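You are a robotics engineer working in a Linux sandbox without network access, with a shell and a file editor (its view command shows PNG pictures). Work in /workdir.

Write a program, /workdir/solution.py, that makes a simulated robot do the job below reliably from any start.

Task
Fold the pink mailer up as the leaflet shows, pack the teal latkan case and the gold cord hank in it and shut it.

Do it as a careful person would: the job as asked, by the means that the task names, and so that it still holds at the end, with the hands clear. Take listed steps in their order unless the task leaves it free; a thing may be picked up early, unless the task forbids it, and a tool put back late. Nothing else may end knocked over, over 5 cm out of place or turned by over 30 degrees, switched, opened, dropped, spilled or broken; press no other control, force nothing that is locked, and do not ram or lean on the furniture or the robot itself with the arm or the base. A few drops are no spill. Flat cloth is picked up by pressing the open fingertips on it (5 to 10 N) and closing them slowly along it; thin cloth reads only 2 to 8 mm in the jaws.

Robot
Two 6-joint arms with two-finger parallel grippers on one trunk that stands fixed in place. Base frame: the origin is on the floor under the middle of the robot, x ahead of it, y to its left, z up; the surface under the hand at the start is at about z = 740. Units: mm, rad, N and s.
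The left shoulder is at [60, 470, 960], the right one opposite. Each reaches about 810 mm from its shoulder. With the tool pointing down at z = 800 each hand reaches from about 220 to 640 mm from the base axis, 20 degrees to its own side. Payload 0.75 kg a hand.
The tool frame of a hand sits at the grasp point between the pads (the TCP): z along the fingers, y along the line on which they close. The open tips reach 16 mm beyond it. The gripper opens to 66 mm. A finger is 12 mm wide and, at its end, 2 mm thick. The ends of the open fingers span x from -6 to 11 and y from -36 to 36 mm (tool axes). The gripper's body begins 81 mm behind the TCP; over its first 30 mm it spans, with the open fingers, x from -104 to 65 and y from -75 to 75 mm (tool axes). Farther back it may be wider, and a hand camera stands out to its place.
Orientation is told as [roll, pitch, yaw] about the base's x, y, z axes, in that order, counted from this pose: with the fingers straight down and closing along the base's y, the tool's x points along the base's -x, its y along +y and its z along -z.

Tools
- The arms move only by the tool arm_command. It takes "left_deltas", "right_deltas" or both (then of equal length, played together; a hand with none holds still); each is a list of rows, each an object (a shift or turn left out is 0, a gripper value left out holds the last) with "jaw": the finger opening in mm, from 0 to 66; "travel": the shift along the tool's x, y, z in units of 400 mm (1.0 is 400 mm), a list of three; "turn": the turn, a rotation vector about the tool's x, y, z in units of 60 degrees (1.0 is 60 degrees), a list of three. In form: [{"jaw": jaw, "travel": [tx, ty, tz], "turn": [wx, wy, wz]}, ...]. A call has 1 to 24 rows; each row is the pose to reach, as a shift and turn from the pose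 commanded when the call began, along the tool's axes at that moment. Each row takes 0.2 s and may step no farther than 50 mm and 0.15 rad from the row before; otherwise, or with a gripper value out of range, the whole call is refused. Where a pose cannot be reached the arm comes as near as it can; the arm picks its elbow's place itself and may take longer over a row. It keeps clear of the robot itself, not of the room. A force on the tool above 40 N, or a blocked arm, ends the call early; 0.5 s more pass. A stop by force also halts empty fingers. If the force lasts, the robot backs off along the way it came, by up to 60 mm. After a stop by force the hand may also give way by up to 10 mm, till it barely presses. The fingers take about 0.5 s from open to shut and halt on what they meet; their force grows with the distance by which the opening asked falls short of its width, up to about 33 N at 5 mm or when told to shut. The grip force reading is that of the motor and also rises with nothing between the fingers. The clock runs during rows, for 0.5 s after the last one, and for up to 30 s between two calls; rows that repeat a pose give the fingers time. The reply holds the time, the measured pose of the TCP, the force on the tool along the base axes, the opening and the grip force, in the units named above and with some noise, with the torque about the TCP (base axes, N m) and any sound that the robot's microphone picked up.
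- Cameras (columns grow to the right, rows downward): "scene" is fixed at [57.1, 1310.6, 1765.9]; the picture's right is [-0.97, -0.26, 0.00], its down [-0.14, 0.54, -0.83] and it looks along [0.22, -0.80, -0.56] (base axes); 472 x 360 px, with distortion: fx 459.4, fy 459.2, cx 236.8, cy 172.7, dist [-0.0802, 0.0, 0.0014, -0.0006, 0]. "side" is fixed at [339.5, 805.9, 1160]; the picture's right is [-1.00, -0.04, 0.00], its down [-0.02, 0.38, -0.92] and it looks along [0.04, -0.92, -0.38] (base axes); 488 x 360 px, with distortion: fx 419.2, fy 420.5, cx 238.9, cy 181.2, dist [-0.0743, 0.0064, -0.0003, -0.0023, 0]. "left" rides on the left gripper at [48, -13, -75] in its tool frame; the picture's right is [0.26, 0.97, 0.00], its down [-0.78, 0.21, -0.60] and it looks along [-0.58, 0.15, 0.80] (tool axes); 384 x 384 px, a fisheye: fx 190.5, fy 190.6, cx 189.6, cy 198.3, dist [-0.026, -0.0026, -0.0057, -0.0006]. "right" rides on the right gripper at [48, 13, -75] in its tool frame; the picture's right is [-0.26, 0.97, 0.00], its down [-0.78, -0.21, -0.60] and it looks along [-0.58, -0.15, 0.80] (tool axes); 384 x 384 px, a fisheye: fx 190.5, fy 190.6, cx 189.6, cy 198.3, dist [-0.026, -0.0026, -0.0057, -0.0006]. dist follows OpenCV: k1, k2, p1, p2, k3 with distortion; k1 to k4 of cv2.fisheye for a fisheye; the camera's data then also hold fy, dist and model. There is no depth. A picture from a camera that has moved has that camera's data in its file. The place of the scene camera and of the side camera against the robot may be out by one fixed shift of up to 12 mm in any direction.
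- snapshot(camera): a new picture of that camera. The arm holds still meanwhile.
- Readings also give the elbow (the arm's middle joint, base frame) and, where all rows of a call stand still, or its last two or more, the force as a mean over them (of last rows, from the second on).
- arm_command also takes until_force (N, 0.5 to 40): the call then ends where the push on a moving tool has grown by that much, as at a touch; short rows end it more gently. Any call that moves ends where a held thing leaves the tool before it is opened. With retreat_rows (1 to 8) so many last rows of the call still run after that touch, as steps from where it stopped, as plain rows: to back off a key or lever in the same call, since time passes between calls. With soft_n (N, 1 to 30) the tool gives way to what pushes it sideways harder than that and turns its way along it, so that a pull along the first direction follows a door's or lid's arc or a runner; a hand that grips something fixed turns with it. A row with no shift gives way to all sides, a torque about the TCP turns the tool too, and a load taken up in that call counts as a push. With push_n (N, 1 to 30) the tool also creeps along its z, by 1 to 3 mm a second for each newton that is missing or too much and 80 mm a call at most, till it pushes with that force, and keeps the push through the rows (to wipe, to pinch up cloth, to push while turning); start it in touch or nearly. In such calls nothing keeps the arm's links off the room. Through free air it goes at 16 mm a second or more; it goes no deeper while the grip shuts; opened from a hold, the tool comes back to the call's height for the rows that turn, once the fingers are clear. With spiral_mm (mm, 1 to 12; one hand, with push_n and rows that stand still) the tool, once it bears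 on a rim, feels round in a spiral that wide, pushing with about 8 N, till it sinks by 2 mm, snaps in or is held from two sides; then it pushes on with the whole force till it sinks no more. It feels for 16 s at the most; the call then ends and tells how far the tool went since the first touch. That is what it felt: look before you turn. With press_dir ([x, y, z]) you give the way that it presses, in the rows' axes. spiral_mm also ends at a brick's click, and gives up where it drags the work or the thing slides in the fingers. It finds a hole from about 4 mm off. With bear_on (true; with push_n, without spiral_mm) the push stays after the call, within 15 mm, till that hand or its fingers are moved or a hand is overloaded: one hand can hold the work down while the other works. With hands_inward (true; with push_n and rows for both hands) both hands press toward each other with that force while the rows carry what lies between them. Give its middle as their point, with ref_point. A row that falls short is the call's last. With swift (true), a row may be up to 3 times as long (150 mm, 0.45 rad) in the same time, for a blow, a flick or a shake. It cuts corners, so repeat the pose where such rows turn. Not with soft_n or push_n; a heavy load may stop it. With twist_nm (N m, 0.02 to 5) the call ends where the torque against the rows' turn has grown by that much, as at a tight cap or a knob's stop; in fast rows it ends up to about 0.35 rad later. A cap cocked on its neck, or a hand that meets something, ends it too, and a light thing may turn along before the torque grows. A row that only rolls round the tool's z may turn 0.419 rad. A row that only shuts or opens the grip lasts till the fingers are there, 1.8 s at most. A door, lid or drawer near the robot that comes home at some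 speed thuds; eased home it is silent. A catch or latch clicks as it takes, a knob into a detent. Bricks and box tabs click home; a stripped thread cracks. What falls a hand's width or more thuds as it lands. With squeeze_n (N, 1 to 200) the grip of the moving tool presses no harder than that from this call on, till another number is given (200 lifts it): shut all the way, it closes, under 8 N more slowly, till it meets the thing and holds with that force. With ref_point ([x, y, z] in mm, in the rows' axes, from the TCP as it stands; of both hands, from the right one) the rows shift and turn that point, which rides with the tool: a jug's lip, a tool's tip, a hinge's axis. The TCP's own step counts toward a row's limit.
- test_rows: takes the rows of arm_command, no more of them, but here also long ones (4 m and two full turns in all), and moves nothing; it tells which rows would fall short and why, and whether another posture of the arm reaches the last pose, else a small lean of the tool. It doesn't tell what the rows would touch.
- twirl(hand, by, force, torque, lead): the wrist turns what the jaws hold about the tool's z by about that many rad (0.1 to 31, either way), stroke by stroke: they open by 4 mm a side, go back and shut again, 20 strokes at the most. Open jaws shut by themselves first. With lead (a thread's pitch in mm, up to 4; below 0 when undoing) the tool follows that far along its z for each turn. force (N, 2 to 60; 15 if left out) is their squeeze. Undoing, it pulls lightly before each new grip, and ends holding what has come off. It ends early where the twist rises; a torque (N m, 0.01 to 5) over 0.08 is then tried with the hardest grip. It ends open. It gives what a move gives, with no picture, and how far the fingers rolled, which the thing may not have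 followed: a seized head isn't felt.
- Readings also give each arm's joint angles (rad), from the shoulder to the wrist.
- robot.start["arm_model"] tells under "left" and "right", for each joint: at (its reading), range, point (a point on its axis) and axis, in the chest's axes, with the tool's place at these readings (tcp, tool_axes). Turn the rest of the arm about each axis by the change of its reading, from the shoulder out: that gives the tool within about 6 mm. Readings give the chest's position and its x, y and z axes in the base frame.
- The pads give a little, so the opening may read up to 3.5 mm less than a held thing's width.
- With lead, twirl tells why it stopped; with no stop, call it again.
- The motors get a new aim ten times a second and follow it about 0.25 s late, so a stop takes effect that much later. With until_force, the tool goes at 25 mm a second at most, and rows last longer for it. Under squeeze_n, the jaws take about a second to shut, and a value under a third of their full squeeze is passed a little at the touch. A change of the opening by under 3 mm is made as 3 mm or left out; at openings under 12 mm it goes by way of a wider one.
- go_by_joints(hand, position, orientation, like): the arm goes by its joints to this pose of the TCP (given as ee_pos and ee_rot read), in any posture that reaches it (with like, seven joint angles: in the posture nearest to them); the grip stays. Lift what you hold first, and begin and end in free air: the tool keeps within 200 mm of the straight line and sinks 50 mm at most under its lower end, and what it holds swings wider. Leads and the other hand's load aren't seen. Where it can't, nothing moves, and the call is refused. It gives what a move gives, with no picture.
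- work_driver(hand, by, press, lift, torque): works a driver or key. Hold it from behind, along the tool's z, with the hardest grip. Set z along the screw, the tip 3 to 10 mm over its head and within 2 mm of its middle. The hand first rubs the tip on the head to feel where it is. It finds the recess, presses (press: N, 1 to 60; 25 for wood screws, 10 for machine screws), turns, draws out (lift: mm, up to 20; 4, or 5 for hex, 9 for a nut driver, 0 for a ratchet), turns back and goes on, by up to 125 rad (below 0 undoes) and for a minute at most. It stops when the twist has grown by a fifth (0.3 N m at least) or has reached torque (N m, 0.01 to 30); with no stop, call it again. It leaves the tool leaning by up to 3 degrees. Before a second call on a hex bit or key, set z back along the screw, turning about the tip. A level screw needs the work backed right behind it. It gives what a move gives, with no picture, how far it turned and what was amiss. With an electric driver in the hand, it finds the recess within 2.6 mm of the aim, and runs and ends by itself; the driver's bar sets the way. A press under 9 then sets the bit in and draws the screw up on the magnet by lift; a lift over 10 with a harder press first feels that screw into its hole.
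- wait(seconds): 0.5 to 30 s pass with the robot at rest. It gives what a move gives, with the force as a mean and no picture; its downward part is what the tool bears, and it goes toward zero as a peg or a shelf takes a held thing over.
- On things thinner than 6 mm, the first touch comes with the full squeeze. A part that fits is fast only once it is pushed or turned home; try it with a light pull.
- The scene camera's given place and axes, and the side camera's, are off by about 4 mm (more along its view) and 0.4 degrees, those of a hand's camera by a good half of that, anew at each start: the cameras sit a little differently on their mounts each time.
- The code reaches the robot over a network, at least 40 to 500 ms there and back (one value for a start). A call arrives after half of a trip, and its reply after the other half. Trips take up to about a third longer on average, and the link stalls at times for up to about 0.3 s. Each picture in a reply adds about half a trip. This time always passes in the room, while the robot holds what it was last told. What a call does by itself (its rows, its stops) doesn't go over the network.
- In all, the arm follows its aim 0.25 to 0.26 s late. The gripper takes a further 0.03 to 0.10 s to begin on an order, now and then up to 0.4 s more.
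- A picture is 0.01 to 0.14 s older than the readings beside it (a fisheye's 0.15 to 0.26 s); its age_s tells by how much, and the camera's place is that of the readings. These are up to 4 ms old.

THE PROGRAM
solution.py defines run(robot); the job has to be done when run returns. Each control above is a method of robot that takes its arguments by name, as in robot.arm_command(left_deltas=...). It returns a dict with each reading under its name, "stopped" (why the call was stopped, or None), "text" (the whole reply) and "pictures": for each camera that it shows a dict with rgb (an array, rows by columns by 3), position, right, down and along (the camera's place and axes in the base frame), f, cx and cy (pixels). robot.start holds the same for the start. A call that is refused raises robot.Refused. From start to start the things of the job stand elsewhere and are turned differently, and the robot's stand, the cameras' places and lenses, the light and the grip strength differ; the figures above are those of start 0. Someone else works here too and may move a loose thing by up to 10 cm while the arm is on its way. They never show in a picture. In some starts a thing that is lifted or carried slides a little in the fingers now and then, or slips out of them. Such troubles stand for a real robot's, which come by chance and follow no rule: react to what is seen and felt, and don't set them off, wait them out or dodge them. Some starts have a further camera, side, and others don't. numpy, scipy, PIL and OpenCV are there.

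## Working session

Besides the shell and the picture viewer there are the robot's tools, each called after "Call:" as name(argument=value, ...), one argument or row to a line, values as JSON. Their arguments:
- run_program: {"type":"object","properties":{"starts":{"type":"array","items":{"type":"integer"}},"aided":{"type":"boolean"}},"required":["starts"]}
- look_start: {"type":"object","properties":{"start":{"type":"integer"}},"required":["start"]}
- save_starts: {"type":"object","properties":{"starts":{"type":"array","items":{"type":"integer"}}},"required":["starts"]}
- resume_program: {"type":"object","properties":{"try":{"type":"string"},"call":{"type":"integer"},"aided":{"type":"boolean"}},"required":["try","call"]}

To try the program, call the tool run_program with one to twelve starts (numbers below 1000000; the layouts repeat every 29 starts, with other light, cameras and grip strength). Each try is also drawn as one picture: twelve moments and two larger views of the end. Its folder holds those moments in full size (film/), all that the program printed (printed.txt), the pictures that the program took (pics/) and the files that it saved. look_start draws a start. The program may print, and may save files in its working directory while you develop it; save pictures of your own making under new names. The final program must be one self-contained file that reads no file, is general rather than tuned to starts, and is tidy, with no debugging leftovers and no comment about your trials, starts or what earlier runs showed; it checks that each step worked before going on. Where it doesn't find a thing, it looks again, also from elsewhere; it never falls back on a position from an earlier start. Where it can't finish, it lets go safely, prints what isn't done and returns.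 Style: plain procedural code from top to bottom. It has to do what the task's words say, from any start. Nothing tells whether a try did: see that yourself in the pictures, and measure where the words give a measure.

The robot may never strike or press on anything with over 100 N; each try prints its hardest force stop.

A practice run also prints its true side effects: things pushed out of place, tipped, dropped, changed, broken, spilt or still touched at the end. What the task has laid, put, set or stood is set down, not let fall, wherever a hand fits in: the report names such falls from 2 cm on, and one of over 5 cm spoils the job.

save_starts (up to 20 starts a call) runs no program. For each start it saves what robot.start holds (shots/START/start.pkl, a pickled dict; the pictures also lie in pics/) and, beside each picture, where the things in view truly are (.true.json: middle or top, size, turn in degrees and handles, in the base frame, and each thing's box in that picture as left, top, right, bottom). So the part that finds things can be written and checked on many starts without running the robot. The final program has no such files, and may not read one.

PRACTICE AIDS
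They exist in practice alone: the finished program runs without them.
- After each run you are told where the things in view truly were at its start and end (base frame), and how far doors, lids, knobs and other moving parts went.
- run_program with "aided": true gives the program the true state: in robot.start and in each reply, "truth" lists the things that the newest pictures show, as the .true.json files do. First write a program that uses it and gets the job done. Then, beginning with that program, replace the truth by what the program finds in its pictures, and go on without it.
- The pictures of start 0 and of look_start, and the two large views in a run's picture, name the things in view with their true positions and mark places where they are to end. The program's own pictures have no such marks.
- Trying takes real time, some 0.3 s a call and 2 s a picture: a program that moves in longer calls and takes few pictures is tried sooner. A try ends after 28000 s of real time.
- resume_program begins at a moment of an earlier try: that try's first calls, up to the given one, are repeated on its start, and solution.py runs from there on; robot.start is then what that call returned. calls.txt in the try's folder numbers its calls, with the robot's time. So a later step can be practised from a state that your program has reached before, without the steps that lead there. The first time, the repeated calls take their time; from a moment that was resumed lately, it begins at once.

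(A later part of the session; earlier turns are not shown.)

```bash
cd /workdir && cat solution.py
```

```text
import sys; sys.path.insert(0,'/workdir/src')
from fold import *
def run(robot): guarded(job,robot)
```

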